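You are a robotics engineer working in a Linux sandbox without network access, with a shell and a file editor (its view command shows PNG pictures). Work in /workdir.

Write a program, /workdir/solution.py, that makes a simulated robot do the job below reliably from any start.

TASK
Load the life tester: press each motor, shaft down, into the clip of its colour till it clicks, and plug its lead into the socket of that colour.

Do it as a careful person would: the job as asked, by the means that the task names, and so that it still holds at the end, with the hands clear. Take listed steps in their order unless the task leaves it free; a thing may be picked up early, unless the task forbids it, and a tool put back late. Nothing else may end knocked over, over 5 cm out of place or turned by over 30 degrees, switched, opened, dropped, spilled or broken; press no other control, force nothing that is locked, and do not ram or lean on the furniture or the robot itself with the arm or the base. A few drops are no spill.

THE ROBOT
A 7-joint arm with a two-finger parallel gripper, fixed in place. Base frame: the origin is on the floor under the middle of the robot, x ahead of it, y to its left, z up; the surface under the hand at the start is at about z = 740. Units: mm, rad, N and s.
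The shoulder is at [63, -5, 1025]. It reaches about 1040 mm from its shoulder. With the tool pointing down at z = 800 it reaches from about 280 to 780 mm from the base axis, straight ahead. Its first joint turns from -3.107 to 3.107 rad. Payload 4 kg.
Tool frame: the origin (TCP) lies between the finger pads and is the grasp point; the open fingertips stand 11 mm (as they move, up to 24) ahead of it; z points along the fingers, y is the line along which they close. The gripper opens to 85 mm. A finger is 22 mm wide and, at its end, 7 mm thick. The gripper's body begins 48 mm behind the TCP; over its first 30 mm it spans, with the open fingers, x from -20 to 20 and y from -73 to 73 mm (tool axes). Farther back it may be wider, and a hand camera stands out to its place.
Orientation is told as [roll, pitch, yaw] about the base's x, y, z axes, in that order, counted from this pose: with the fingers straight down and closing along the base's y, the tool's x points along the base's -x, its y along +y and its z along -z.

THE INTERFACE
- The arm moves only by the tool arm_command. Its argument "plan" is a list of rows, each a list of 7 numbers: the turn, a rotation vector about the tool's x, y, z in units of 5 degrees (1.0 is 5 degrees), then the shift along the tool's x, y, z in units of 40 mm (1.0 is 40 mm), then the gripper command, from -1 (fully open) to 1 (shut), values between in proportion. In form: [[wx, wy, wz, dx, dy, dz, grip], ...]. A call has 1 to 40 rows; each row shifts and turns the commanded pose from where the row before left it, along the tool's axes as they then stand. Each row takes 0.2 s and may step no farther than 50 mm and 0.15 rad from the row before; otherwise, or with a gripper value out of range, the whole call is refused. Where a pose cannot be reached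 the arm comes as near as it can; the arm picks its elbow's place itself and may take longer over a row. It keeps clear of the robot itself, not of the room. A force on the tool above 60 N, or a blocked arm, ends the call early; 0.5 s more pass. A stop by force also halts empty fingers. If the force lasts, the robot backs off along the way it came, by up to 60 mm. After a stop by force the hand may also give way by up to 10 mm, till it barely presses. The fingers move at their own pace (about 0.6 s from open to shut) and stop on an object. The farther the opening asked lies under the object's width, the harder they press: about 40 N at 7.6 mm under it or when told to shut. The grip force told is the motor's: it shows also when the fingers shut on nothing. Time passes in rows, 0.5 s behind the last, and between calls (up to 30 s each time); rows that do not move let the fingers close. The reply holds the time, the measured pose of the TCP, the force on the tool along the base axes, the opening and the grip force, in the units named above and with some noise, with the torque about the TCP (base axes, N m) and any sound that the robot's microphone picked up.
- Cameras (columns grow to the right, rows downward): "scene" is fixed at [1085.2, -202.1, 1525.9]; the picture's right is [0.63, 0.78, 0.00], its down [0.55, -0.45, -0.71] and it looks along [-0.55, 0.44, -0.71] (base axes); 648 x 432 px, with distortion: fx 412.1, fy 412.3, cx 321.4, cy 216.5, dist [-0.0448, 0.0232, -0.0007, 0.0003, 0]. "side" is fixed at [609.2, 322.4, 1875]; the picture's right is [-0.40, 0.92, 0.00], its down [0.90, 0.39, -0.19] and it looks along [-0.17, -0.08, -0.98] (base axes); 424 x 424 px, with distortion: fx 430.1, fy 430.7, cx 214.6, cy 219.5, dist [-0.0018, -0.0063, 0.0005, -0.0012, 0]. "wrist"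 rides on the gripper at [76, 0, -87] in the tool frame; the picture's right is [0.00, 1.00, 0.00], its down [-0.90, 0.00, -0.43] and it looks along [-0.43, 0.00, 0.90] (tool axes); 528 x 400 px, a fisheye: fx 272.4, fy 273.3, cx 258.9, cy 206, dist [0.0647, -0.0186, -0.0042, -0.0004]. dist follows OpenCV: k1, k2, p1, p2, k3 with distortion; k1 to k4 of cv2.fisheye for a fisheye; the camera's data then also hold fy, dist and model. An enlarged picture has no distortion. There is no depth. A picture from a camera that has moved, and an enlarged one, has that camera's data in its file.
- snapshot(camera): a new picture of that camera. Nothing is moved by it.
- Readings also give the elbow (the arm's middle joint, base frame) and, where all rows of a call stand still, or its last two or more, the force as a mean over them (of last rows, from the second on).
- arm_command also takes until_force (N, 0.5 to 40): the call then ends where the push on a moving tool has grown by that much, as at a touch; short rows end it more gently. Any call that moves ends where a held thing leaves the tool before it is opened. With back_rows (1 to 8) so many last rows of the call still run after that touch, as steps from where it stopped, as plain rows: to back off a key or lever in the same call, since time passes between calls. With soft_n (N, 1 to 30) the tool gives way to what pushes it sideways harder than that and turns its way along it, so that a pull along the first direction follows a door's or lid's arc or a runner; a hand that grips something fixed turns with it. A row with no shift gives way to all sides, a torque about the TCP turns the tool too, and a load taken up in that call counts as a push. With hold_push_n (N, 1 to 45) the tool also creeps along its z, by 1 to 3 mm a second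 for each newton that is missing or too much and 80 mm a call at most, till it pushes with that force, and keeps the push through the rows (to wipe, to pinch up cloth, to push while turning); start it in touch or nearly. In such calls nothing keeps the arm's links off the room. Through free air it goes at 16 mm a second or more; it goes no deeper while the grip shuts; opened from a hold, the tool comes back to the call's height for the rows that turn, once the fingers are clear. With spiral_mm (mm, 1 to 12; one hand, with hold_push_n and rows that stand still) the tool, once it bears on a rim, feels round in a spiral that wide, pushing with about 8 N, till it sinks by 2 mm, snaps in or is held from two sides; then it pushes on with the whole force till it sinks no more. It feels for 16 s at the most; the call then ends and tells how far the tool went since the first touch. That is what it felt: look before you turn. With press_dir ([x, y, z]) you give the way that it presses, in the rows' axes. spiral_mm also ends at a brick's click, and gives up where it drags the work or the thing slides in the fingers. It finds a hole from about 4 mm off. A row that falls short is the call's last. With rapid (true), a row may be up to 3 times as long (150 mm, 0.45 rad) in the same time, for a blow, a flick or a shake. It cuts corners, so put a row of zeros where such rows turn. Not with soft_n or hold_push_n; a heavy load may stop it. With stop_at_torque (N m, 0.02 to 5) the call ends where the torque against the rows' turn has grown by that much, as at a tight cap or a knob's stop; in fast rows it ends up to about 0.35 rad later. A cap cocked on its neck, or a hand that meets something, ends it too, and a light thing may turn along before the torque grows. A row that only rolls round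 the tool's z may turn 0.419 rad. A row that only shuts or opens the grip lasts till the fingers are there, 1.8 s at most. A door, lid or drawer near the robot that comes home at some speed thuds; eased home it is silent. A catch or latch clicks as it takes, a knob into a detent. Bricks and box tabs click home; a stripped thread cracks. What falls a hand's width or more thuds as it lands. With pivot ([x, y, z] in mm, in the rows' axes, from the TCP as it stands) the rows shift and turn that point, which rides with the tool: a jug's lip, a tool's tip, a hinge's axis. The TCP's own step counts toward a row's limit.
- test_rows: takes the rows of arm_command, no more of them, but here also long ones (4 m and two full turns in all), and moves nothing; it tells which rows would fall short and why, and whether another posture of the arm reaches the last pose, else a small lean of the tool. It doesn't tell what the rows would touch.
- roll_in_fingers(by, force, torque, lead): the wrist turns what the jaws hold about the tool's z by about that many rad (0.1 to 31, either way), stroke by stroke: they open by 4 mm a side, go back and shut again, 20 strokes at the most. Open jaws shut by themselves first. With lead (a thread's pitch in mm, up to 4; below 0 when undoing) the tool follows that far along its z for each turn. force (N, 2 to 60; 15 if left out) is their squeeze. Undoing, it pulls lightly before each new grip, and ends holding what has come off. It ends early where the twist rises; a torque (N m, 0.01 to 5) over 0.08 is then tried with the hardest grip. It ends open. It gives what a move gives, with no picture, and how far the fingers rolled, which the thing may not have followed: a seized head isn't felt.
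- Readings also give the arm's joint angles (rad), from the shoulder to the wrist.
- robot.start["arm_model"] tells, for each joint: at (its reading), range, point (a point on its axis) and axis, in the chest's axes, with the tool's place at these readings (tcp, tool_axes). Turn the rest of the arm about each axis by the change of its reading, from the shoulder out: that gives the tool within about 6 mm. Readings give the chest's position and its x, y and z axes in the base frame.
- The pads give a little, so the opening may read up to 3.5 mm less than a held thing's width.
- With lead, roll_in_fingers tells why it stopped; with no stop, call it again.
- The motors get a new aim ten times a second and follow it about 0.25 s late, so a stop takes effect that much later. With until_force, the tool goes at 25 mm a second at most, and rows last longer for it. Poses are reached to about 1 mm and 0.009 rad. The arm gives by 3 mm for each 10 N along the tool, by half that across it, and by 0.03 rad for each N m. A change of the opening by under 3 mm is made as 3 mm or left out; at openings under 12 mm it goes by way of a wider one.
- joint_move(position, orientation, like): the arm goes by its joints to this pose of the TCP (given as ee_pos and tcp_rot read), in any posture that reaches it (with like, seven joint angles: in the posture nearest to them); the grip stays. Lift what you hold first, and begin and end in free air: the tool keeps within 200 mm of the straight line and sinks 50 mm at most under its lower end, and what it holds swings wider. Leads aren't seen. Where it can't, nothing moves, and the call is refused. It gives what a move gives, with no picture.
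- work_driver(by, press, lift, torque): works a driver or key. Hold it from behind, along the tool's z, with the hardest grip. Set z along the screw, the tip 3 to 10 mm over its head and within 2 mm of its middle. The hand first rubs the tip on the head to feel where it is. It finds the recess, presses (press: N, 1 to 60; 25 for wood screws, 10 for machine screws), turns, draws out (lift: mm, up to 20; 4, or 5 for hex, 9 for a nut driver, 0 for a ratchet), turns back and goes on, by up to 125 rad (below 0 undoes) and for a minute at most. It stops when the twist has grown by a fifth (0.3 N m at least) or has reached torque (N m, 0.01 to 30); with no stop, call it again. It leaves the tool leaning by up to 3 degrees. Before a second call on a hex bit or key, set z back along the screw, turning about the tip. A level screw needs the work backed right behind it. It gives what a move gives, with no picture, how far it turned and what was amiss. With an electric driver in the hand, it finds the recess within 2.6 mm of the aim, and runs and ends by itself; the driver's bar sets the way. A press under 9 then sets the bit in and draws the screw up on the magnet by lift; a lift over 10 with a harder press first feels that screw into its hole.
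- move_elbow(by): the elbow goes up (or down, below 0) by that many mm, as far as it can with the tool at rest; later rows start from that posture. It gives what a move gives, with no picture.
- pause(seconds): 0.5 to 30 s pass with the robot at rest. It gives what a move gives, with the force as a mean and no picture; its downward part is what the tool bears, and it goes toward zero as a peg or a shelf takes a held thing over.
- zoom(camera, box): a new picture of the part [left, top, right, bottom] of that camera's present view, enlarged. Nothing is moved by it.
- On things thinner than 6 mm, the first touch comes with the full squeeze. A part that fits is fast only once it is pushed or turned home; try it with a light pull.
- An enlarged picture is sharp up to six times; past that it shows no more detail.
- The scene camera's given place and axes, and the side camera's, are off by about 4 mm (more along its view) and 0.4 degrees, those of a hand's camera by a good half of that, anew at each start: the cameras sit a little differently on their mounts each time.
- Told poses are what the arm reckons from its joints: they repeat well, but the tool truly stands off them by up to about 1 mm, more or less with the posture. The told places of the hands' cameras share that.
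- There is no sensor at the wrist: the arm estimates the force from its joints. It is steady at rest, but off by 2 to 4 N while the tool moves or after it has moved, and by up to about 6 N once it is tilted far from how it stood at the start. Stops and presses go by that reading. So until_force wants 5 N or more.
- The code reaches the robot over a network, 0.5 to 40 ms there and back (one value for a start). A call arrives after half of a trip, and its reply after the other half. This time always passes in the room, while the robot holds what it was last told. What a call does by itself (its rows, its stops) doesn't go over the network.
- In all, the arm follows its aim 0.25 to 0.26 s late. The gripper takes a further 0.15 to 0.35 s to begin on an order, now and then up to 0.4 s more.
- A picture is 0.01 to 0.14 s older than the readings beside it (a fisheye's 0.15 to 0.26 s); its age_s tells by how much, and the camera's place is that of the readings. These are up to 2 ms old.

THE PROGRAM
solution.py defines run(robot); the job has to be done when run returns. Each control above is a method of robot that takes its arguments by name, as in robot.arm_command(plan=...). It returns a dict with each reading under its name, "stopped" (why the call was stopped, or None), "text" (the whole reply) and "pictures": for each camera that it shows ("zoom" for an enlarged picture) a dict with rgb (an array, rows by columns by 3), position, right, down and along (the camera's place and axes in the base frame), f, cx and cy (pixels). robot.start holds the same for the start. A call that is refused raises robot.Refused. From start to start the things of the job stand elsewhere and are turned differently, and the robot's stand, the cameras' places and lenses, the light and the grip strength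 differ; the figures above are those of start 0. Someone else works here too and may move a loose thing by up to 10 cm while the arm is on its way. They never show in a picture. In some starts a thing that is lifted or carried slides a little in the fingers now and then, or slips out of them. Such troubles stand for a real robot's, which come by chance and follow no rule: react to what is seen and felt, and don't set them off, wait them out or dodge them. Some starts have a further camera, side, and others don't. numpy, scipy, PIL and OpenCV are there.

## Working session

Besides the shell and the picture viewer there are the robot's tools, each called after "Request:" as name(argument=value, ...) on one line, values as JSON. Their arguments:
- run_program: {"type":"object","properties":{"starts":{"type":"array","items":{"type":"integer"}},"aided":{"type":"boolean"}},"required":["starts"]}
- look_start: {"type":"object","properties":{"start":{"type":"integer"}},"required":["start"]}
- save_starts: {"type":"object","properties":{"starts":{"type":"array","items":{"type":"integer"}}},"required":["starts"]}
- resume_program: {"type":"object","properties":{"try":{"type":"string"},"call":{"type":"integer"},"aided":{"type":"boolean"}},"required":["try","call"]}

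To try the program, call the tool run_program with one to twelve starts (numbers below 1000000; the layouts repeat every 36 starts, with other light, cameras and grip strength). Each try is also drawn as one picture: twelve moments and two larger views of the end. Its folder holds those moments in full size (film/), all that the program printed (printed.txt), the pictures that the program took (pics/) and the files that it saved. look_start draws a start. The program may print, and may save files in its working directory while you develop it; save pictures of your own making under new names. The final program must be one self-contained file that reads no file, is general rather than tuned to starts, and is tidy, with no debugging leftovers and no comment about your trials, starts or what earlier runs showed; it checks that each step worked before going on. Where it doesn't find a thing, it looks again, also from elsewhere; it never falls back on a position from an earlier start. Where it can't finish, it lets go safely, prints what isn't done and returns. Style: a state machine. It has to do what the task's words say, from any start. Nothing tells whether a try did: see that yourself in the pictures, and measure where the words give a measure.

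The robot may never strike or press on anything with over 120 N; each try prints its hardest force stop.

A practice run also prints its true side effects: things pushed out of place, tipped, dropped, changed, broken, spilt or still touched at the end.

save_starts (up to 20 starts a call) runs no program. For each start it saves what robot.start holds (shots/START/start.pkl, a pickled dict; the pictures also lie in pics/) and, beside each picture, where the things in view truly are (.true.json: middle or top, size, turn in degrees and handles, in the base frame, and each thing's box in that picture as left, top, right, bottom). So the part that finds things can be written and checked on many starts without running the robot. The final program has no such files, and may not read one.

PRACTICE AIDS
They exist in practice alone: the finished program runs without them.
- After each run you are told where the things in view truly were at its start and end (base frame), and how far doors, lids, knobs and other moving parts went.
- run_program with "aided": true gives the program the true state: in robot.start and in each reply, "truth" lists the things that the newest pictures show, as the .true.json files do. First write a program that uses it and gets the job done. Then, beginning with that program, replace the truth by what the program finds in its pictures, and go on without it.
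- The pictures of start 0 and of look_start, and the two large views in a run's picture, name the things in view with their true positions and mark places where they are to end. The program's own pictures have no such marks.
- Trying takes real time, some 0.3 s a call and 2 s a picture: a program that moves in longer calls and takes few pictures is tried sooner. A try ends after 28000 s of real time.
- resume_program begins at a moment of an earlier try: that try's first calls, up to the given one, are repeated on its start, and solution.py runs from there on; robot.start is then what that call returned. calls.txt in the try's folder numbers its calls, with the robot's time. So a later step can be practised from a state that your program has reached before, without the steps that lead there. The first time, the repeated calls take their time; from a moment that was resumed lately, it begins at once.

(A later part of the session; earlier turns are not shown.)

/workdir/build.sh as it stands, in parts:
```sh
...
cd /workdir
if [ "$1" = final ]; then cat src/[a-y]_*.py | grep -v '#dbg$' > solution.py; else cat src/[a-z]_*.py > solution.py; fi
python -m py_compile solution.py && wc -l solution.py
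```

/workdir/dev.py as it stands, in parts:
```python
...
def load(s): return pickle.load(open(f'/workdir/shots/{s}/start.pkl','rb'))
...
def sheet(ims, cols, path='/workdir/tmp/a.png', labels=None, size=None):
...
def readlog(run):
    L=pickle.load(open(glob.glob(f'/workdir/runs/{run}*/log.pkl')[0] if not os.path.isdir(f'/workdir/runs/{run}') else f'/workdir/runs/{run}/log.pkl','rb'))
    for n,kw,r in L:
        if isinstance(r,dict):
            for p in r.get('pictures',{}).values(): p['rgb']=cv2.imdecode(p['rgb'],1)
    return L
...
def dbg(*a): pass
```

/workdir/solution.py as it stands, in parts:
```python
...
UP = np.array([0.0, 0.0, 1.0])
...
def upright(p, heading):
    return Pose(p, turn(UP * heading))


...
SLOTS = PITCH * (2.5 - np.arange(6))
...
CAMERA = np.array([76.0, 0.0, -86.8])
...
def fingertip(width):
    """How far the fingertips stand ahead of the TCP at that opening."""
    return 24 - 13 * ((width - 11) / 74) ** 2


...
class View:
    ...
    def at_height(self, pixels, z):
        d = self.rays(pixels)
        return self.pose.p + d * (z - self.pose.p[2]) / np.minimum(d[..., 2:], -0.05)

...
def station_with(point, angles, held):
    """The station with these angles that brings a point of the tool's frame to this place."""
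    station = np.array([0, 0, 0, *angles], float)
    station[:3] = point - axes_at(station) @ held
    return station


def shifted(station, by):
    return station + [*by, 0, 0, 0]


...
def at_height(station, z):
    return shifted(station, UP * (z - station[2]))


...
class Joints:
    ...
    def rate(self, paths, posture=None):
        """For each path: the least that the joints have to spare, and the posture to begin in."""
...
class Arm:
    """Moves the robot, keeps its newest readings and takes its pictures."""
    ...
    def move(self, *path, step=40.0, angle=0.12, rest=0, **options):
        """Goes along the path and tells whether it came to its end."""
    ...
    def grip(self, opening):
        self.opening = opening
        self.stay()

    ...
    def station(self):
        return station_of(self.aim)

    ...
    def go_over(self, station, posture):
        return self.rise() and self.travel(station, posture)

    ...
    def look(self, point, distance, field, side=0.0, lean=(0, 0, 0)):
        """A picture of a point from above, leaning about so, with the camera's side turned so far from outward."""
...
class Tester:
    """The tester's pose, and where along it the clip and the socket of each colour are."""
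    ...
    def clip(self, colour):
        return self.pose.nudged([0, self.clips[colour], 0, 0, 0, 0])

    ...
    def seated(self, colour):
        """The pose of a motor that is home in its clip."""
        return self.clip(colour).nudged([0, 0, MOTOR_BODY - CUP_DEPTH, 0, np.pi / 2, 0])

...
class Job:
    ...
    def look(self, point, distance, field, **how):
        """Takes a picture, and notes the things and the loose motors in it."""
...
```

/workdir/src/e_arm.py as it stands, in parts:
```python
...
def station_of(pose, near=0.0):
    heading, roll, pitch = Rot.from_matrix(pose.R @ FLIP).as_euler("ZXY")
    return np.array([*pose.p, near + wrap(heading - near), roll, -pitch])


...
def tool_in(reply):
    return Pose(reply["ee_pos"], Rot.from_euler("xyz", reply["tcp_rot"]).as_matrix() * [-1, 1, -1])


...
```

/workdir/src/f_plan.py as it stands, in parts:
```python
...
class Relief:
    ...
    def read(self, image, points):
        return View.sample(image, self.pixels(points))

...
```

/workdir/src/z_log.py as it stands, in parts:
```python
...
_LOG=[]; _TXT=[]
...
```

```bash
cd /workdir && cut -c1-170 runs/016_start1/log.txt | grep -v '] > ' | grep -v in_fingers| sed -n '1,130p'
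```

```text
[9] tester [(array([600.5,  -0.1, 810.7]), -0.0011, 1.0), (array([599.3,   0.8, 810.4]), -0.0019, 1.0)]
[12] sockets [0 1 2 3 4 5] [0.5 0.7 0.7 0.8 0.8 0.7]
[30] motor red [466.1 122.5 752. ] (array([456.6, 130. , 752.7]), 0.69)
[30] plan red 7 0.6 [38.  10.   8.8  0.   0.   0.7] turn 2.8 lean -1.05
[33] hover [-0.4  0.3 -0. ] 752.7 pitch -0.01 0.67
[35] down [-0.2 -0.6  0.8] [-0.6  1.   1. ]
[36] width 24.4
[41] seat [ 0.3 -0.   0.3] 0.006 clip [-0.1 -0.6  0.9] 1.0
[47]   ! heard: snap
[47] pressed 14.4 True [  1.8  -4.9 -14.1] -0.084
[49] released True
[53] motor green [463.7 253.7 752.1] (array([461.7, 242.1, 752.8]), 0.71)
[53] plan green 7 0.6 [38.  10.   8.8  0.   0.   0.7] turn 0.6 lean -1.05
[56] hover [ 0.5 -0.6  0.2] 752.9 pitch -0.01 0.7
[58] down [-0.5  0.9 -0.2] [ 1.1 -0.2  0.2]
[59] width 24.8
[64] seat [0.9 0.4 0.1] 0.005 clip [ 0.4 -0.3  0.9] 0.94
[67]   ! heard: snap | stopped in row 3: it sank and bears again, or is held from two sides (=)
[67] pressed 14.6 True [  1.   -4.8 -14.4] -0.122
[69] released True
[73] motor black [ 448.7 -306.2  752.4] (array([ 436.7, -308.2,  752.5]), 0.6)
[73] plan black 8 3.7 [39.  19.   6.  -0.5  0.   0.4] turn 1.3 lean -2.13
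[76] hover [-0.  -0.7 -0.3] 752.2 pitch -0.0 0.65
[78] down [0.3 0.6 0.4] [-0.3  0.1  1. ]
[79] width 24.8
[89] motor black [ 531.8 -268.   755.2] (array([ 529.2, -278.4,  752.7]), 0.61)
[89] plan black 7 0.7 [38.  10.   8.8  0.   0.   0.7] turn -3.1 lean 1.05
[92] hover [-0.4 -1.2 -1.3] 751.4 pitch 0.01 0.59
[94] down [-0.1  0.1  0.5] [ 1.  -0.8  1.2]
[95] width 24.4
[100] seat [ 0.  -0.1  1.3] -0.024 clip [0.5 0.4 1. ] 0.94
[103]   ! stopped in row 3: it sank and bears again, or is held from two sides (=)
[103] pressed 14.7 False [  1.2   1.1 -14.6] -0.086
[104]   ! heard: snap
[105] released True
[109] motor blue [ 460.  -345.3  752.2] (array([ 456.4, -334.1,  752.5]), 0.68)
[109] plan blue 7 0.5 [38.  10.   8.8  0.   0.   0.6] turn -0.8 lean 1.05
[112] hover [ 0.2 -0.1  0.9] 753.5 pitch -0.0 0.72
[114] down [0.  0.5 0.1] [-2.4 -0.5  1.3]
[115] width 24.4
[120] seat [-0.1 -0.1  0. ] -0.008 clip [-0.1  0.   1.4] 1.0
[123]   ! heard: snap | stopped in row 3: it sank and bears again, or is held from two sides (=)
[123] pressed 13.7 True [  0.2  -0.7 -13.7] -0.061
[125] released True
[129] motor yellow [ 740.5 -233.9  751.9] (array([ 736.4, -245.2,  752.8]), 0.66)
[129] plan yellow 8 1.9 [38.  33.   6.   0.  -0.2  0. ] turn 0.5 lean -1.39
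[132] hover [ 0.4 -0.3  0.4] 753.2 pitch 0.03 0.61
[134] down [-0.3  0.1 -0.7] [ 0.1 -0.2  1.6]
[135] width 24.8
[139]   ! stopped in row 1: the force on the tool changed by as much as was asked; the commanded pose now lies on the row's line, as far along as the tool got
[145] motor yellow [ 466.8 -108.   769.6] (array([ 481.6, -101.4,  752.6]), 0.65)
[145] plan yellow 8 1.6 [38 33  6  0  0  0] turn -0.8 lean -1.42
[148] hover [-0.7 -0.7  0.8] 753.4 pitch 0.03 0.65
[150] down [-0.   0.9  0.4] [-1.4 -0.9  0.8]
[151] width 24.8
[155]   ! stopped in row 1: the force on the tool changed by as much as was asked; the commanded pose now lies on the row's line, as far along as the tool got
[161] motor yellow [ 407.8 -108.5  753.9] (array([ 402.5, -121. ,  752.4]), 0.67)
[161] plan yellow 7 0.1 [38.  10.   8.8  0.   0.   0.7] turn 0.4 lean -1.05
[164] hover [-0.5 -1.3  0.5] 752.9 pitch -0.01 0.71
[166] down [ 0.6 -0.5 -0.5] [ 0.1 -1.2  1.4]
[167] width 24.8
[172] seat [0.  0.1 0.1] 0.006 clip [ 0.5 -0.4  1. ] 0.94
[178] pressed 14.7 False [ -0.3   1.3 -14.2] -0.139
[180] released False
[185]   ! heard: snap
[187] top press 6.1 True
[192] motor orange [448.5 388.7 752.2] (array([436.5, 387.2, 752.7]), 0.64)
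[192] plan orange 7 1.8 [38.  10.   8.8  0.   0.   0.6] turn -2.2 lean 1.05
[195] hover [-0.5 -0.2  0.7] 753.4 pitch -0.0 0.71
[197] down [-1.  -0.1  0.5] [0.4 0.  1.4]
[198] width 24.8
[203] seat [-0.5 -0.2  0.4] -0.003 clip [0.2 0.1 1.5] 0.94
[206]   ! heard: snap | stopped in row 3: it sank and bears again, or is held from two sides (=)
[206] pressed 15.0 True [  1.6   1.1 -14.8] -0.139
[208] released True
[212] plug red (array([-154.1,  -28.7,  -65.4]), -1.07, 1.0) 0.93
[212] plan red 6 0.6 [27.  -4.   3.2  3.1  0.   0. ] turn -2.1 lean 0.0
[215] hover [0.  0.4 0.9] 746.0 pitch -0.0 0.8
[217] down [0.1 0.3 0.3] [ 0.  -0.9 -0.4]
[218] width 14.8
[222] insert [0.7 0.1 0.4] 0.001 socket [-0.6 -0.4 -0.4] 0.98
[224]   ! heard: snap | stopped in row 3: it sank and bears again, or is held from two sides (=)
[224] pushed True [ 1.4  0.2 -1.2]
[230] plug black (array([-132.7,   35.4,  -65.2]), -0.72, -0.0) 0.83
[230] plan black 5 0.2 [24.   0.   4.   3.1  0.   0. ] turn 0.7 lean -3.14
[233] hover [-0.4  2.8 -0.2] 748.0 pitch 0.0 0.72
[235] down [ 0.  -0.1 -0.1] [-0.4  0.   0.2]
[236] width 12.0
[245] plug black (array([-142.8,   12. ,  -62.5]), -0.31, -0.0) 0.89
[245] plan black 5 0.1 [24.   0.   4.   3.1  0.   0. ] turn 0.3 lean -3.14
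[248] hover [-0.5  0.  -0. ] 748.0 pitch -0.0 0.7
[250] down [-0.4  0.5 -0.2] [-1.2 -1.   0.4]
[251] width 12.0
[260] plug black (array([-142.3,   13.5,  -62.9]), -0.31, 0.0) 0.9
[260] plan black 5 0.1 [24.   0.   4.   3.1  0.   0. ] turn 0.3 lean -3.14
[263] hover [0.6 0.3 0.1] 748.0 pitch 0.0 0.71
[265] down [-0.4 -0.1  0.1] [-1.  -0.7  0. ]
[266] width 12.0
[275] plug black (array([-141.6,   12.7,  -62.6]), -0.31, 0.0) 0.9
[275] plan black 5 0.1 [24.   0.   4.   3.1  0.   0. ] turn 0.3 lean -3.14
[278] hover [0.9 0.  0.2] 747.9 pitch -0.0 0.7
[280] down [-0.2 -0.   0.1] [-1.4 -0.3 -0.3]
[281] width 12.0
[290] plug black (array([-142. ,   14.4,  -62.8]), -0.32, 0.0) 0.91
[290] plan black 5 0.1 [24.   0.   4.   3.1  0.   0. ] turn 0.3 lean -3.14
[293] hover [-0.1 -0.1 -1.1] 747.6 pitch -0.0 0.7
[295] down [-0.8  0.1 -0.2] [-1.9 -0.5 -0.2]
[296] width 12.0
[305] plug black (array([-141.6,   13.2,  -62.8]), -0.31, 0.0) 0.9
[305] plan black 5 0.1 [24.   0.   4.   3.1  0.   0. ] turn 0.3 lean -3.14
[308] hover [-0.4  0.4 -0.6] 748.0 pitch -0.0 0.7
[310] down [ 0.4  0.4 -0.5] [-0.5 -0.8 -0.4]
[311] width 12.0
[320] plug black (array([-142.7,   12.1,  -61.7]), -0.31, 0.0) 0.9
[320] plan black 5 0.1 [24.   0.   4.   3.1  0.   0. ] turn 0.3 lean -3.14
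[323] hover [ 0.1 -0.4  0.3] 748.5 pitch -0.0 0.7
[325] down [-0.4 -0.5 -0.1] [-0.7 -0.3 -0.5]
[326] width 12.0
[335] plug black (array([-142.3,   12.9,  -62.1]), -0.3, 0.0) 0.92
[335] plan black 5 0.1 [24.   0.   4.   3.1  0.   0. ] turn 0.3 lean -3.14
[338] hover [-0.  -0.2  0.1] 748.2 pitch 0.0 0.7
[340] down [0.5 0.1 0. ] [-0.6 -0.6  0.2]
[341] width 12.0
[350] plug black (array([-141.6,   13.5,  -64. ]), -0.32, -0.0) 0.88
[350] plan black 5 0.1 [24.   0.   4.   3.1  0.   0. ] turn 0.3 lean -3.14
[353] hover [0.9 1.5 0.2] 748.0 pitch -0.0 0.7
[355] down [-0.2  0.5  0.3] [-0.9 -0.8  0.9]
[356] width 12.0
[365] plug black (array([-141.8,   15.1,  -63.2]), -0.32, -0.0) 0.88
[365] plan black 5 0.1 [24.   0.   4.   3.1  0.   0. ] turn 0.3 lean -3.14
```

```bash
cd /workdir && cat >> dev.py <<'E'
def pics(run,ks,cols=4,size=420,g=0.8):
    L=readlog(run); ims=[];labs=[]
    for k in ks:
        while k<len(L) and not (isinstance(L[k][2],dict) and 'zoom' in L[k][2].get('pictures',{})): k+=1
        if k<len(L): ims.append((255*(L[k][2]['pictures']['zoom']['rgb']/255)**g).astype(np.uint8)); labs.append(f'{run} {k}')
    sheet(ims,cols,labels=labs,size=size)
E
cat > p.py <<'E'
exec(open('/workdir/dev.py').read())
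ks=[int(k) for k in sys.argv[2:]]
pics(sys.argv[1],ks,cols=min(len(ks),4),size=440)
E
grep -E '\] (plug|pushed|SETB|insert)' runs/016_start1/log.txt | cut -c1-120 | awk 'NR>16' | head -60; python p.py 016_start1 41 64 100 203 212 215 222 230 245 260 500 900
```

```text
[425] plug black (array([-142.9,   11.9,  -62.6]), -0.31, 0.0) 0.89
[440] plug yellow (array([-151.1,  -18.5,  -62.4]), -0.68, -0.0) 0.91
[455] plug yellow (array([-153.7,   -6.4,  -60.9]), -0.36, 0.0) 0.9
[470] plug yellow (array([-151.6,   -4. ,  -64.3]), -0.37, 1.0) 0.74
[477] SETBACK yellow missed 26.8
[481] plug orange (array([-130. ,    0.6,  -65. ]), 0.72, 0.01) 0.88
[496] plug orange (array([-140.1,  -14.4,  -64.7]), 0.55, -0.0) 0.8
[511] plug orange (array([-137.6,  -14.5,  -64. ]), 0.57, -0.0) 0.83
[526] plug orange (array([-137.6,  -14. ,  -63.8]), 0.57, -0.0) 0.81
[541] plug orange (array([-139.7,  -12.3,  -65.4]), 0.55, -0.0) 0.76
[556] plug orange (array([-140.3,  -14. ,  -64.8]), 0.54, -0.0) 0.77
[571] plug orange (array([-138.7,  -13.4,  -65.8]), 0.56, -0.0) 0.8
[586] plug orange (array([-139. ,  -11.2,  -64.7]), 0.56, -0.0) 0.75
[601] plug orange (array([-138.1,  -13.5,  -63.7]), 0.56, -0.0) 0.82
[616] plug orange (array([-139.1,  -14. ,  -64.3]), 0.54, -0.0) 0.82
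[631] plug orange (array([-139.9,  -11.9,  -65.1]), 0.55, -0.0) 0.77
[646] plug orange (array([-138.9,  -11.7,  -64.3]), 0.56, -0.0) 0.82
[661] plug orange (array([-138.5,  -13. ,  -64.2]), 0.57, -0.0) 0.83
[676] plug orange (array([-139.1,  -13.7,  -64.4]), 0.56, -0.0) 0.81
[687] SETBACK orange dropped 24.0
[691] plug green (array([-144.3,  -13.9,  -64.3]), 0.67, 1.0) 0.72
[703] SETBACK green dropped 26.8
[707] plug green (array([-77. ,  -6.5, -65.3]), 2.63, 1.0) 0.82
[717] insert [-0.1  0.   0. ] -0.002 socket [ 0.2 -0.  -0.3] 0.99
[719] pushed False [-4.2 -0.7  1. ]
[721] insert [-0.3  0.7 -0. ] 0.009 socket [-0.2  0.7 -0.1] 0.99
[723] pushed False [-2.8 -0.7 -0.4]
[725] insert [-0.3 -0.6 -0.3] 0.017 socket [-0.1 -0.3 -0.1] 0.98
[727] pushed True [ 0.4  0.2 -1. ]
[733] plug blue (array([-58. ,  85.3, -59.6]), -1.82, 0.0) 0.38
[736] plug blue None 0
[739] plug blue (array([-58. ,  83.7, -64. ]), -1.84, 0.0) 0.54
[739] SETBACK blue no way to take the plug 26.8
[742] plug blue (array([-56.4,  86.1, -61.4]), -1.79, 0.01) 0.47
[745] plug blue (array([-58.2,  84.7, -63. ]), -1.84, 0.0) 0.54
[745] SETBACK blue no way to take the plug 26.8
[748] plug yellow (array([-145.6,  -13.2,  -65.5]), -0.15, -0.01) 0.87
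[752] SETBACK yellow missed 24.0
[756] plug yellow (array([-145.1,  -13.8,  -65.4]), -0.15, -0.01) 0.88
[771] plug yellow (array([-149.3,   -6.1,  -65.5]), -0.06, 0.0) 0.8
[786] plug yellow (array([-149.3,   -6.3,  -62.3]), 0.05, -0.01) 0.75
[801] plug yellow (array([-152.4,  -11.2,  -63.7]), 0.19, 0.01) 0.54
[816] plug yellow (array([-149.9,    8.2,  -62.2]), -0.03, 0.0) 0.61
[831] plug yellow (array([-156.4,   -6. ,  -61.3]), 0.06, -0.0) 0.65
[846] plug yellow (array([-156.2,   -6.8,  -60.8]), 0.07, -0.0) 0.59
[861] plug yellow (array([-156.6,   -7.6,  -61.2]), 0.07, 0.0) 0.57
[876] plug blue (array([-73.6, 109.3, -60.9]), -1.84, 0.0) 0.23
[879] plug blue (array([-72.9, 111.8, -61.1]), -1.82, -0.0) 0.61
[886] SETBACK blue missed 18.0
[890] plug blue (array([-73.5, 112.3, -59.4]), -1.8, 0.01) 0.69
[893] plug blue (array([-73.8, 111.2, -64.3]), -1.84, -0.0) 0.43
[893] SETBACK blue no way to take the plug 18.0
[896] plug blue None 0
[899] plug blue (array([-72.7, 111.5, -61.9]), -1.83, -0.0) 0.58
[903] SETBACK blue missed 18.0
[907] plug blue (array([-73.4, 110.9, -63.4]), -1.85, -0.0) 0.31
[910] plug blue (array([-74.2, 112.3, -63.5]), -1.83, 0.0) 0.42
[913] plug blue (array([-74.1, 112. , -62. ]), -1.83, -0.0) 0.56
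[917] SETBACK blue missed 18.0
[921] plug blue (array([-73.4, 112.1, -58.8]), -1.8, 0.01) 0.67
```

View /workdir/tmp/a.png

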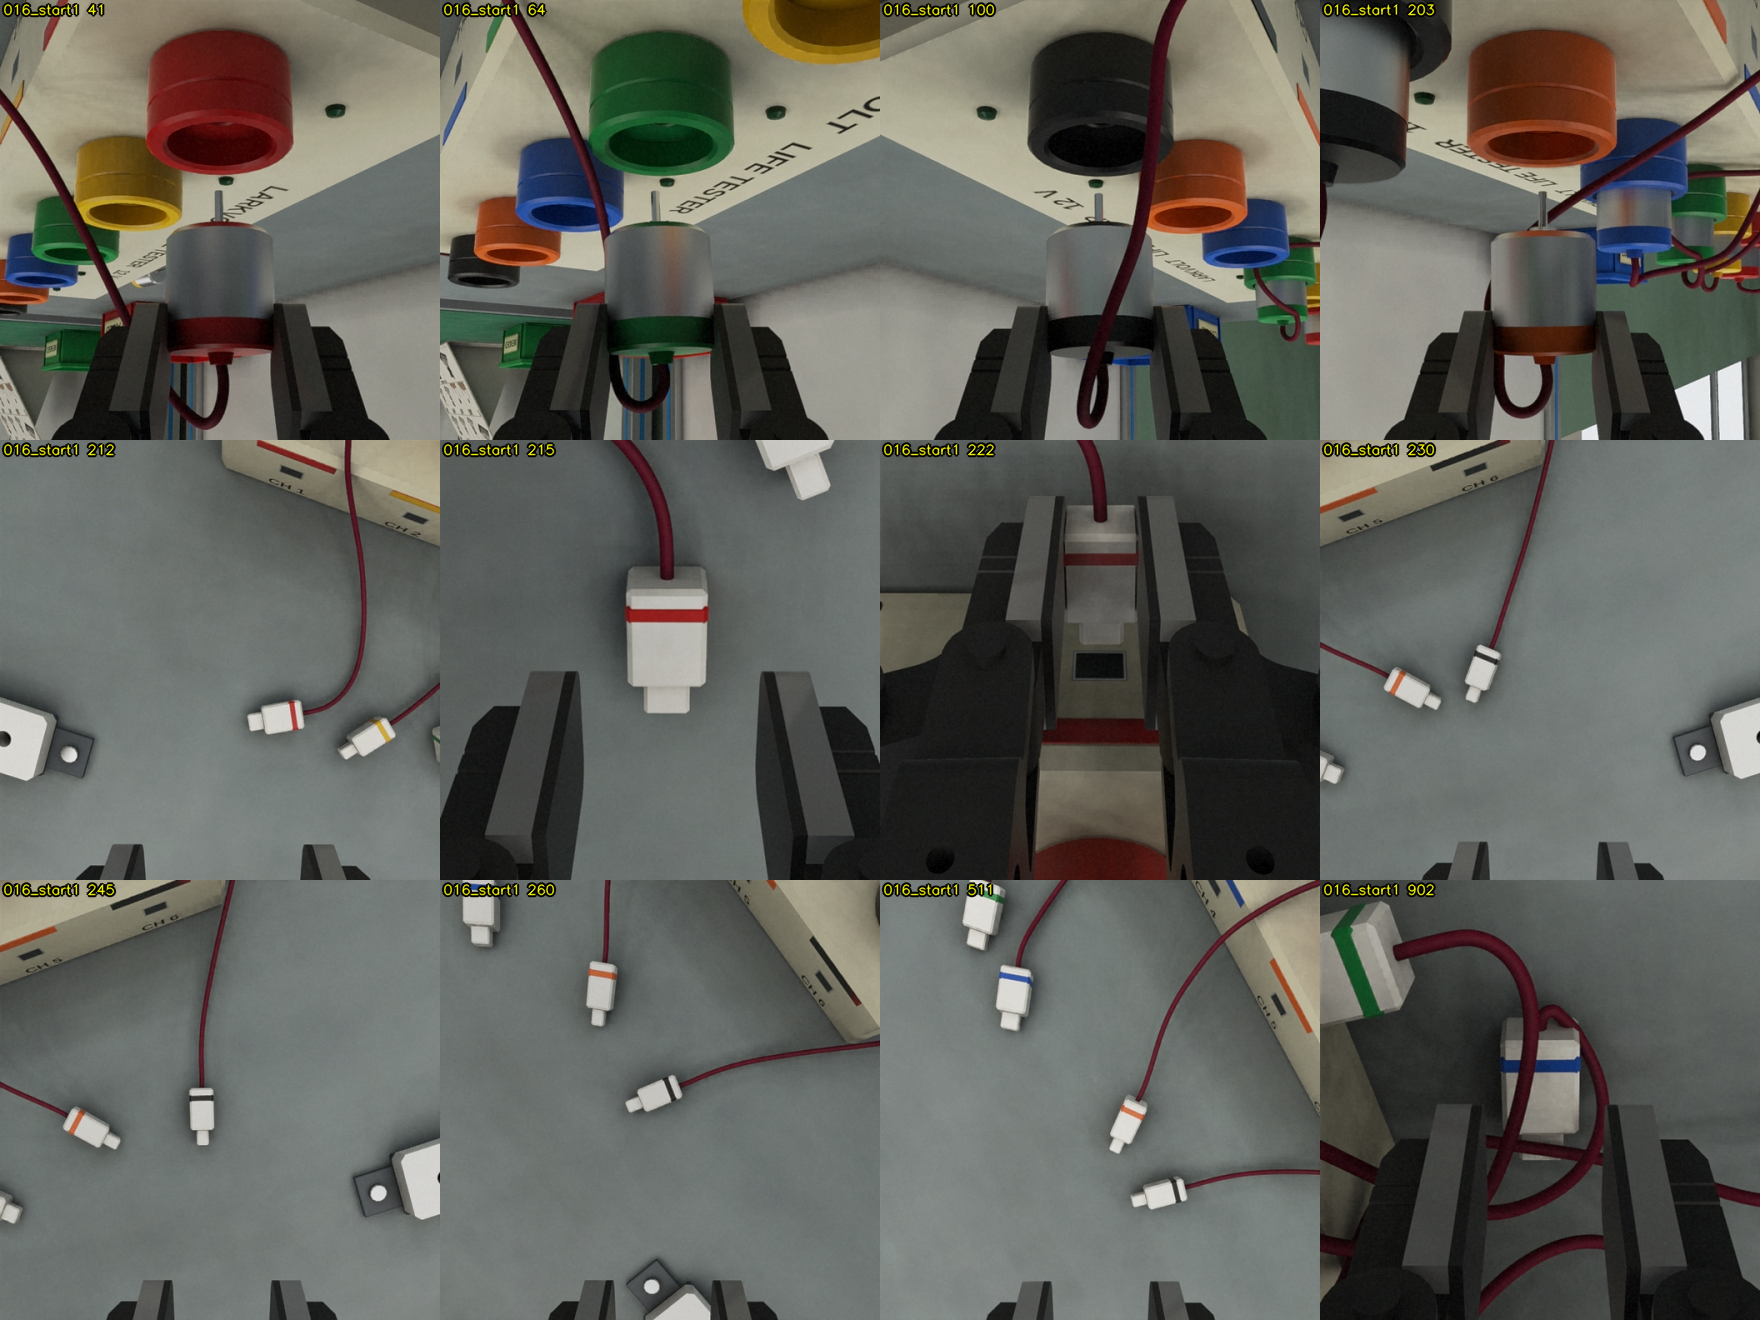

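```bash
cd /workdir && python p.py 016_start1 233 248 443 458 473 484 499 514 694 707 751 759; python - <<'E'
exec(open('/workdir/dev.py').read())
L=readlog('016_start1')
for k in range(234,244):
    n,kw,r=L[k]
    if 'ee_pos' in r: print(k,n,len(kw.get('plan',[])),station_of(tool_in(r)),r['width'],r['ft_force'],r['stopped'])
print([ (k,L[k][2]['stopped']) for k in range(676,704) if L[k][2].get('stopped')])
E
sed -n '/^\[691/,/^\[707/p' runs/016_start1/log.txt | cut -c1-200
```

```text
234 arm_command 2 [ 475.6  -126.7   796.7    -0.71    0.      0.  ] 24.0 [0.0, -0.3, 0.0] None
235 arm_command 2 [ 475.4  -126.7   767.9    -0.71   -0.     -0.01] 24.0 [-0.4, 0.0, 0.2] None
236 arm_command 1 [ 475.4  -126.7   767.9    -0.71   -0.     -0.01] 12.0 [-0.2, 0.0, 0.2] None
237 arm_command 1 [ 475.1  -126.5   800.     -0.72    0.      0.  ] 12.0 [-0.6, -1.2, -0.1] None
238 arm_command 6 [ 465.  -172.8  799.9   -0.    -0.     0. ] 12.0 [0.3, 0.5, -0.8] None
239 arm_command 9 [ 465.6 -172.9  772.5    0.     1.     0. ] 12.0 [0.6, -0.8, 1.4] None
240 arm_command 1 [ 465.5 -172.8  772.5   -0.     1.    -0. ] 24.0 [0.6, -0.8, 1.3] None
241 arm_command 2 [ 465.5 -202.   791.3    0.     1.     0. ] 24.0 [2.3, -0.6, -0.5] None
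242 arm_command 4 [ 465.3 -201.8  930.1    0.     1.     0. ] 24.0 [1.5, -0.9, -0.5] None
243 joint_move 0 [ 409.7  -137.7   933.6    -0.32    0.      0.24] 24.0 [-0.1, -0.6, 0.5] None
[(685, 'stopped in row 9: the held thing left the tool; the commanded pose is now the measured one'), (700, "stopped in row 1: the force on the tool changed by as much as was asked; the commanded pose now lies on the row's line, as far along as the tool got"), (701, "stopped in row 1: the force on the tool changed by as much as was asked; the commanded pose now lies on the row's line, as far along as the tool got")]
[691] plug green (array([-144.3,  -13.9,  -64.3]), 0.67, 1.0) 0.72
[691] > plan_plug
[691] plan green 6 1.4 [27.  -4.   3.2  3.1  0.   0. ] turn 2.5 lean 0.0
[694] hover [-1.7  0.4  0.8] 747.1 pitch -0.2 0.6
[696] down [-0.2 -0.3 -0.2] [-1.3 -0.2 -1.1]
[697] width 15.2
[697] > carry_plug
[700]   ! stopped in row 1: the force on the tool changed by as much as was asked; the commanded pose now lies on the row's line, as far along as the tool got
[700] > dropped
[701]   ! stopped in row 1: the force on the tool changed by as much as was asked; the commanded pose now lies on the row's line, as far along as the tool got
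[703] SETBACK green dropped 26.8
[703] > choose
[703] > find_plug
[707] plug green (array([-77. ,  -6.5, -65.3]), 2.63, 1.0) 0.82
```

View /workdir/tmp/a.png

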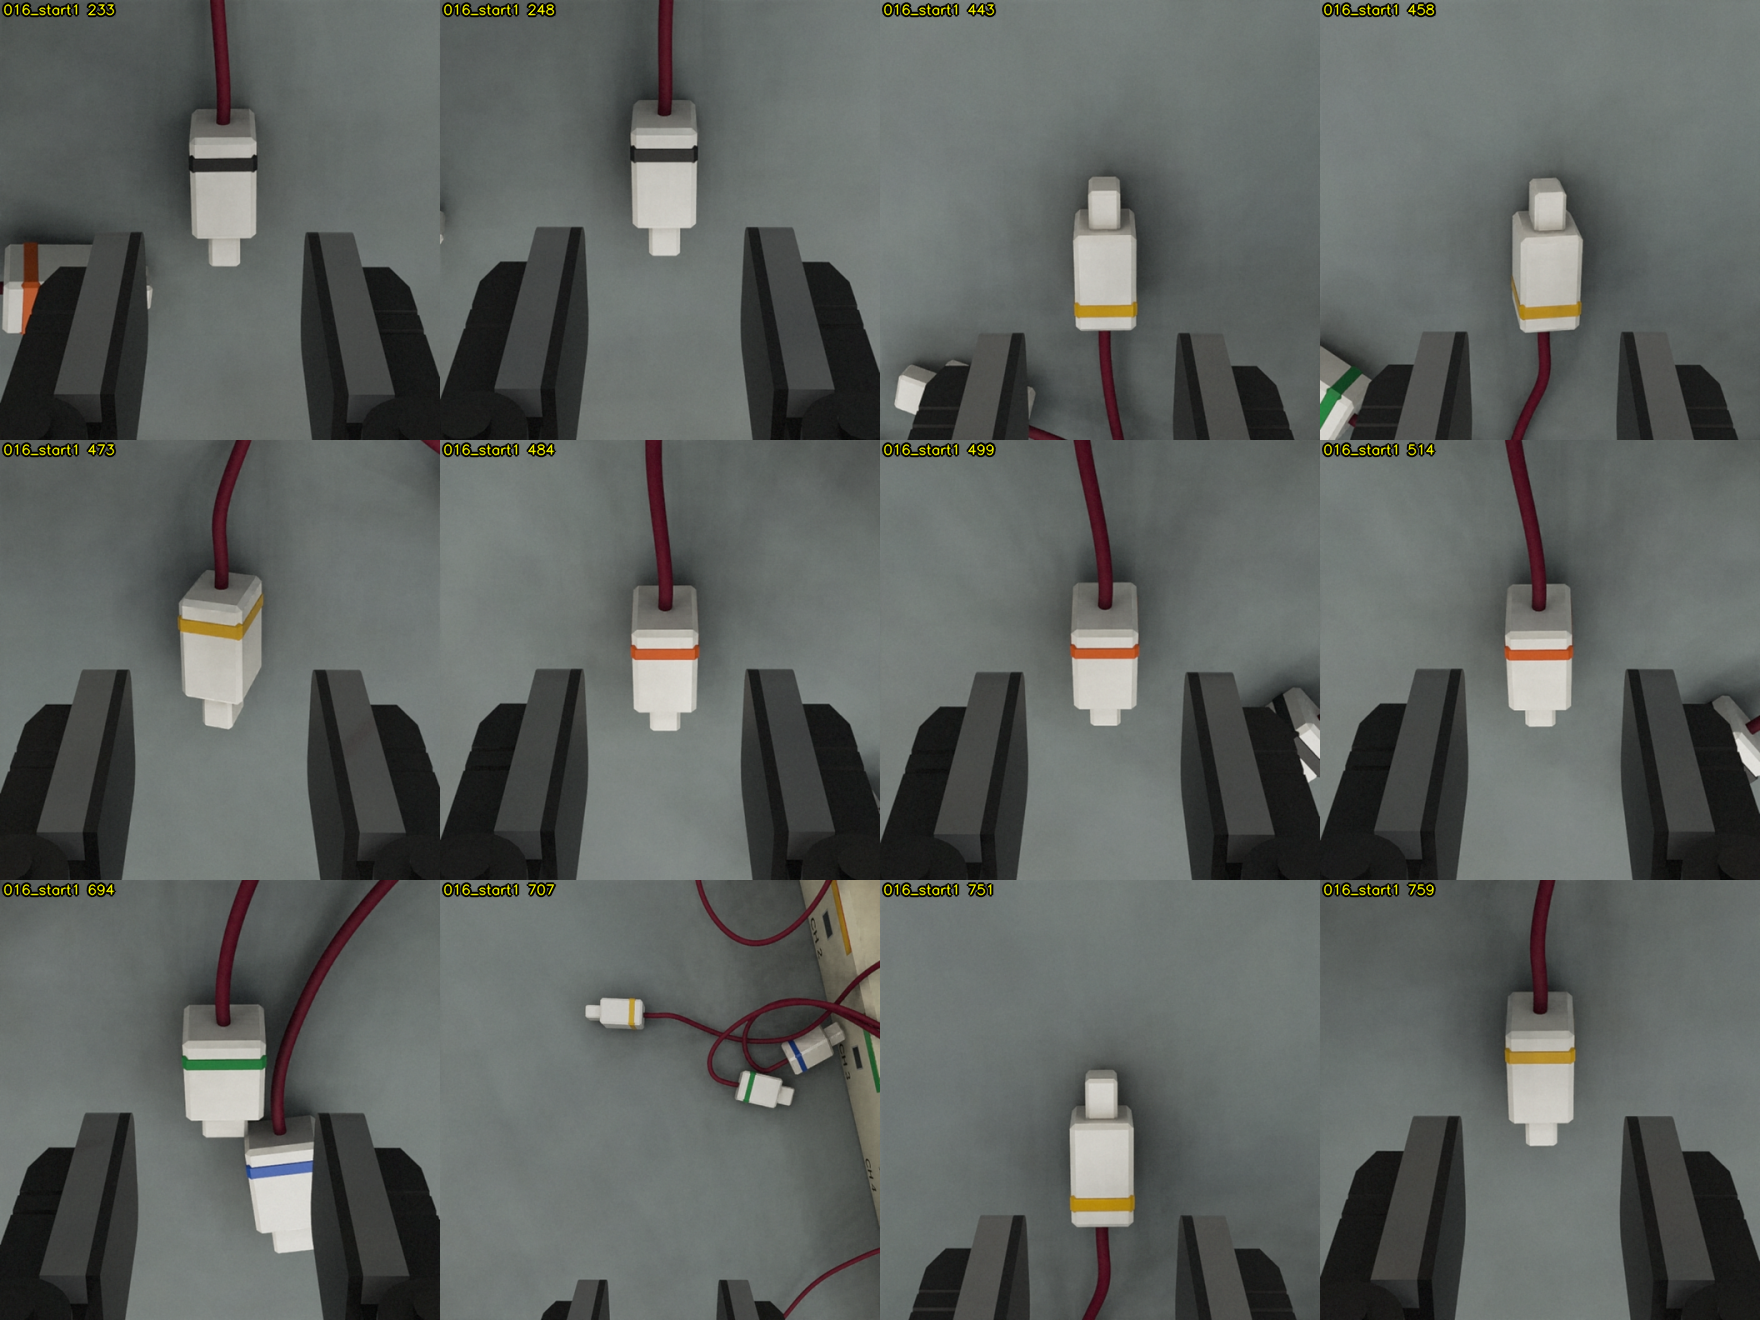

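```bash
cd /workdir && sed -n '228,232p' runs/016_start1/calls.txt | cut -c1-150; cat > ex7.py <<'E'
import pickle
def run(robot):
    st0=pickle.load(open('/workdir/runs/016_start1/log.pkl','rb'))[0][2] if 0 else None
    robot.start['pictures']={'wrist':dict(rgb=np.zeros((400,528,3),np.uint8),position=[0,0,0],right=[1,0,0],down=[0,1,0],along=[0,0,1],**WR)}
    A=Arm(robot); A.camera=CAMERA-[0.69,-.09,-.45]; A.opening=A.width
    T=Tester(upright([599.9,0.3,810.5],-0.0015),dict(zip(['red','yellow','green','blue','orange','black'],SLOTS)),None)
    for c,turns in (('black',(0.8,0.8,-1.6,-1.6)),):
        cap=T.seated(c); h=0.0
        for by in turns:
            g=station_with(cap.p-UP*9,(-by/2,0,0),[0,0,fingertip(24.6)])
            sp,q=A.joints.rate([[at_height(g,930),g]]); A.go_over(at_height(g,930),q[0])
            A.opening=38; A.move(shifted(g,UP*30)); A.move(g,until_force=8); A.grip(0); dbg('w',A.width)
            for k in range(4):
                ok=A.move(g+[0,0,0,by*(k+1)/4,0,0],stop_at_torque=0.6,rest=1); dbg(ok,A.station[3],_LOG[-1][2]['moment'],A.force)
                if not ok: break
            A.grip(38); A.move(shifted(A.station,UP*40))
            v=A.look(T.clip(c)([-110,0,-60]),290,260)
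            dbg([(t['name'],t['centre'],t.get('yaw')) for t in _LOG[-1][2]['truth'] if 'orange' in t['name']])
E
python - <<'E'
exec(open('/workdir/dev.py').read())
w=load(1)['pictures']['wrist']; WR={k:w[k] for k in ('f','fy','cx','cy','dist','model')}
s=''.join(open(f).read() for f in sorted(glob.glob('src/[a-f]_*.py')))+f'\nWR={WR!r}\n'+open('ex7.py').read().replace("'black',(0.8","'orange',(0.8")+open('src/z_log.py').read()
open('solution.py','w').write(s)
E
```

```text
228 639.7 s joint_move
229 640.4 s arm_command
230 640.4 s zoom
231 643.1 s joint_move
232 644.8 s arm_command
```

Request:
resume_program(try="016_start1", call=209, aided=true)

```text
start 1: the program crashed; ended at 595 s after 0 calls; force stops 0; side effects: none; picture: runs/017_start1/film.png
truly, at the start (base frame, mm): motor lead middle [480.0, 229.0, 747.0]; red test motor middle [472.0, 119.0, 752.0], turned -130.0 degrees; red-banded plug middle [554.0, 310.0, 746.0], turned -94.0 degrees; motor lead middle [673.0, -249.0, 748.0]; yellow test motor middle [743.0, -227.0, 752.0], turned -20.0 degrees; yellow-banded plug middle [707.0, -240.0, 746.0], turned -119.0 degrees; motor lead middle [518.0, 264.0, 744.0]; green test motor middle [465.0, 261.0, 752.0], turned -6.0 degrees; green-banded plug middle [636.0, 268.0, 746.0], turned -84.0 degrees; motor lead middle [519.0, -362.0, 743.0]; blue test motor middle [463.0, -353.0, 752.0], turned 18.0 degrees; blue-banded plug middle [637.0, -364.0, 746.0], turned -67.0 degrees; motor lead middle [513.0, 395.0, 746.0]; orange test motor middle [455.0, 390.0, 752.0], turned 97.0 degrees; orange-banded plug middle [637.0, 388.0, 746.0], turned -87.0 degrees; motor lead middle [513.0, -297.0, 749.0]
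truly, at the end (base frame, mm): motor lead middle [536.0, 119.0, 779.0]; red test motor middle [600.0, 155.0, 810.0], turned 110.0 degrees; red-banded plug middle [450.0, 122.0, 746.0], turned 28.0 degrees; motor lead middle [547.0, 55.0, 786.0]; yellow test motor middle [600.0, 93.0, 810.0], turned 109.0 degrees; yellow-banded plug middle [454.0, 71.0, 748.0], turned 22.0 degrees; motor lead middle [557.0, 31.0, 792.0]; green test motor middle [600.0, 31.0, 810.0], turned 109.0 degrees; green-banded plug middle [464.0, 23.0, 747.0], turned 127.0 degrees; motor lead middle [546.0, 6.0, 786.0]; blue test motor middle [600.0, -31.0, 810.0], turned -108.0 degrees; blue-banded plug middle [455.0, -20.0, 746.0], turned 137.0 degrees; motor lead middle [564.0, -66.0, 796.0]; orange test motor middle [600.0, -93.0, 810.0], turned -108.0 degrees; orange-banded plug middle [476.0, -87.0, 749.0], turned -139.0 degrees; motor lead middle [556.0, -173.0, 781.0]
Traceback (most recent call last):
  File "solution.py", line 1028, in <module>
    WR={'f': 272.4, 'fy': 273.3, 'cx': 258.9, 'cy': 206.0, 'dist': array([ 0.06, -0.02, -0.  , -0.  ]), 'model': 'fisheye'}
                                                                   ^^^^^
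NameError: name 'array' is not defined. Did you forget to import 'array'?
```

```bash
cd /workdir && cat > mkex.py <<'E'
exec(open('/workdir/dev.py').read())
w=load(int(sys.argv[2]))['pictures']['wrist']; WR={k:np.asarray(w[k]).tolist() for k in ('f','fy','cx','cy','dist','model')}
s=''.join(open(f).read() for f in sorted(glob.glob('src/[a-f]_*.py')))+f'\nWR={WR!r}\n'+open(sys.argv[1]).read()+open('src/z_log.py').read()
open('solution.py','w').write(s)
E
sed -i "s/'black',(0.8/'orange',(0.8/; /st0=pickle/d" ex7.py; python mkex.py ex7.py 1; python -m py_compile solution.py; grep -n '^WR' solution.py
```

```text
1028:WR={'f': 272.4, 'fy': 273.3, 'cx': 258.9, 'cy': 206.0, 'dist': [0.0647, -0.0186, -0.0042, -0.0004], 'model': 'fisheye'}
```

Request:
resume_program(try="016_start1", call=209, aided=true)

```text
start 1: the program ran to its end; ended at 697 s after 56 calls; force stops 0; side effects: none; picture: runs/018_start1/film.png
truly, at the start (base frame, mm): motor lead middle [480.0, 229.0, 747.0]; red test motor middle [472.0, 119.0, 752.0], turned -130.0 degrees; red-banded plug middle [554.0, 310.0, 746.0], turned -94.0 degrees; motor lead middle [673.0, -249.0, 748.0]; yellow test motor middle [743.0, -227.0, 752.0], turned -20.0 degrees; yellow-banded plug middle [707.0, -240.0, 746.0], turned -119.0 degrees; motor lead middle [518.0, 264.0, 744.0]; green test motor middle [465.0, 261.0, 752.0], turned -6.0 degrees; green-banded plug middle [636.0, 268.0, 746.0], turned -84.0 degrees; motor lead middle [519.0, -362.0, 743.0]; blue test motor middle [463.0, -353.0, 752.0], turned 18.0 degrees; blue-banded plug middle [637.0, -364.0, 746.0], turned -67.0 degrees; motor lead middle [513.0, 395.0, 746.0]; orange test motor middle [455.0, 390.0,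 752.0], turned 97.0 degrees; orange-banded plug middle [637.0, 388.0, 746.0], turned -87.0 degrees; motor lead middle [513.0, -297.0, 749.0]
truly, at the end (base frame, mm): motor lead middle [536.0, 119.0, 779.0]; red test motor middle [600.0, 155.0, 810.0], turned 110.0 degrees; red-banded plug middle [450.0, 122.0, 746.0], turned 28.0 degrees; motor lead middle [547.0, 55.0, 786.0]; yellow test motor middle [600.0, 93.0, 810.0], turned 109.0 degrees; yellow-banded plug middle [454.0, 71.0, 748.0], turned 22.0 degrees; motor lead middle [557.0, 31.0, 792.0]; green test motor middle [600.0, 31.0, 810.0], turned 109.0 degrees; green-banded plug middle [464.0, 23.0, 747.0], turned 127.0 degrees; motor lead middle [546.0, 6.0, 786.0]; blue test motor middle [600.0, -31.0, 810.0], turned -108.0 degrees; blue-banded plug middle [455.0, -20.0, 746.0], turned 137.0 degrees; motor lead middle [569.0, -75.0, 800.0]; orange test motor middle [600.0, -93.0, 812.0], turned 169.0 degrees; orange-banded plug middle [480.0, -85.0, 749.0], turned -152.0 degrees; motor lead middle [556.0, -173.0, 781.0]
calls 57 setbacks []
```

```bash
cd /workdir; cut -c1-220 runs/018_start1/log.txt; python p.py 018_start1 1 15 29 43
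```

```text
[4] w 24.8
[5] True -0.20000000000000018 [-0.03, 0.01, 0.04] [ 0.  -0.3  0.3]
[6] True 0.0 [0.17, -0.04, 0.04] [ 0.5 -0.7  0.9]
[7] True 0.20000000000000018 [0.05, 0.03, 0.14] [0.3 0.9 1.7]
[8] True 0.3999999999999999 [0.14, -0.15, 0.16] [-0.5 -1.3 -0.1]
[14] [('orange test motor', [600.0, -93.0, 810.0], -84.0), ('orange-banded plug', [475.0, -86.0, 748.0], -133.0)]
[18] w 24.8
[19] True -0.20000000000000018 [0.04, 0.02, 0.13] [-0.1 -0.7  0. ]
[20] True 0.0 [0.21, 0.27, 0.27] [ 2.2 -1.4  0.1]
[21] True 0.20000000000000018 [0.26, -0.1, 0.2] [-0.4 -0.3 -0.4]
[22]   ! stopped in row 3: the torque grew by the amount asked (=)
[22] False 0.36458065354379343 [-0.02, 0.23, 0.15] [ 0.7 -0.6  0.4]
[28] [('orange test motor', [600.0, -93.0, 810.0], -63.0), ('orange-banded plug', [474.0, -86.0, 747.0], -148.0)]
[32] w 24.8
[33] True 0.3999999999999999 [0.0, -0.12, 0.22] [-0.2 -1.   1.2]
[34] True 0.0 [0.2, -0.19, 0.16] [-0.9 -1.   0. ]
[35] True -0.40000000000000036 [-0.11, -0.15, 0.16] [-0.8 -0.3  0.2]
[36] True -0.7999999999999998 [0.09, -0.04, 0.29] [-1.5 -0.8  0.7]
[42] [('orange test motor', [600.0, -93.0, 810.0], -116.0), ('orange-banded plug', [476.0, -87.0, 749.0], -144.0)]
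[46] w 24.8
[47]   ! heard: pop
[47] True 0.3999999999999999 [-0.11, -0.04, 0.17] [1.9 0.6 0.2]
[48] True 0.0 [-0.01, -0.13, 0.1] [ 2.4 -0.3  1.4]
[49] True -0.40000000000000036 [-0.03, -0.13, 0.31] [ 3.1 -1.3  1.3]
[50] True -0.7999999999999998 [-0.16, -0.1, 0.37] [ 2.9 -1.4  1.7]
[56] [('orange test motor', [600.0, -93.0, 812.0], 169.0), ('orange-banded plug', [480.0, -85.0, 749.0], -152.0)]
```

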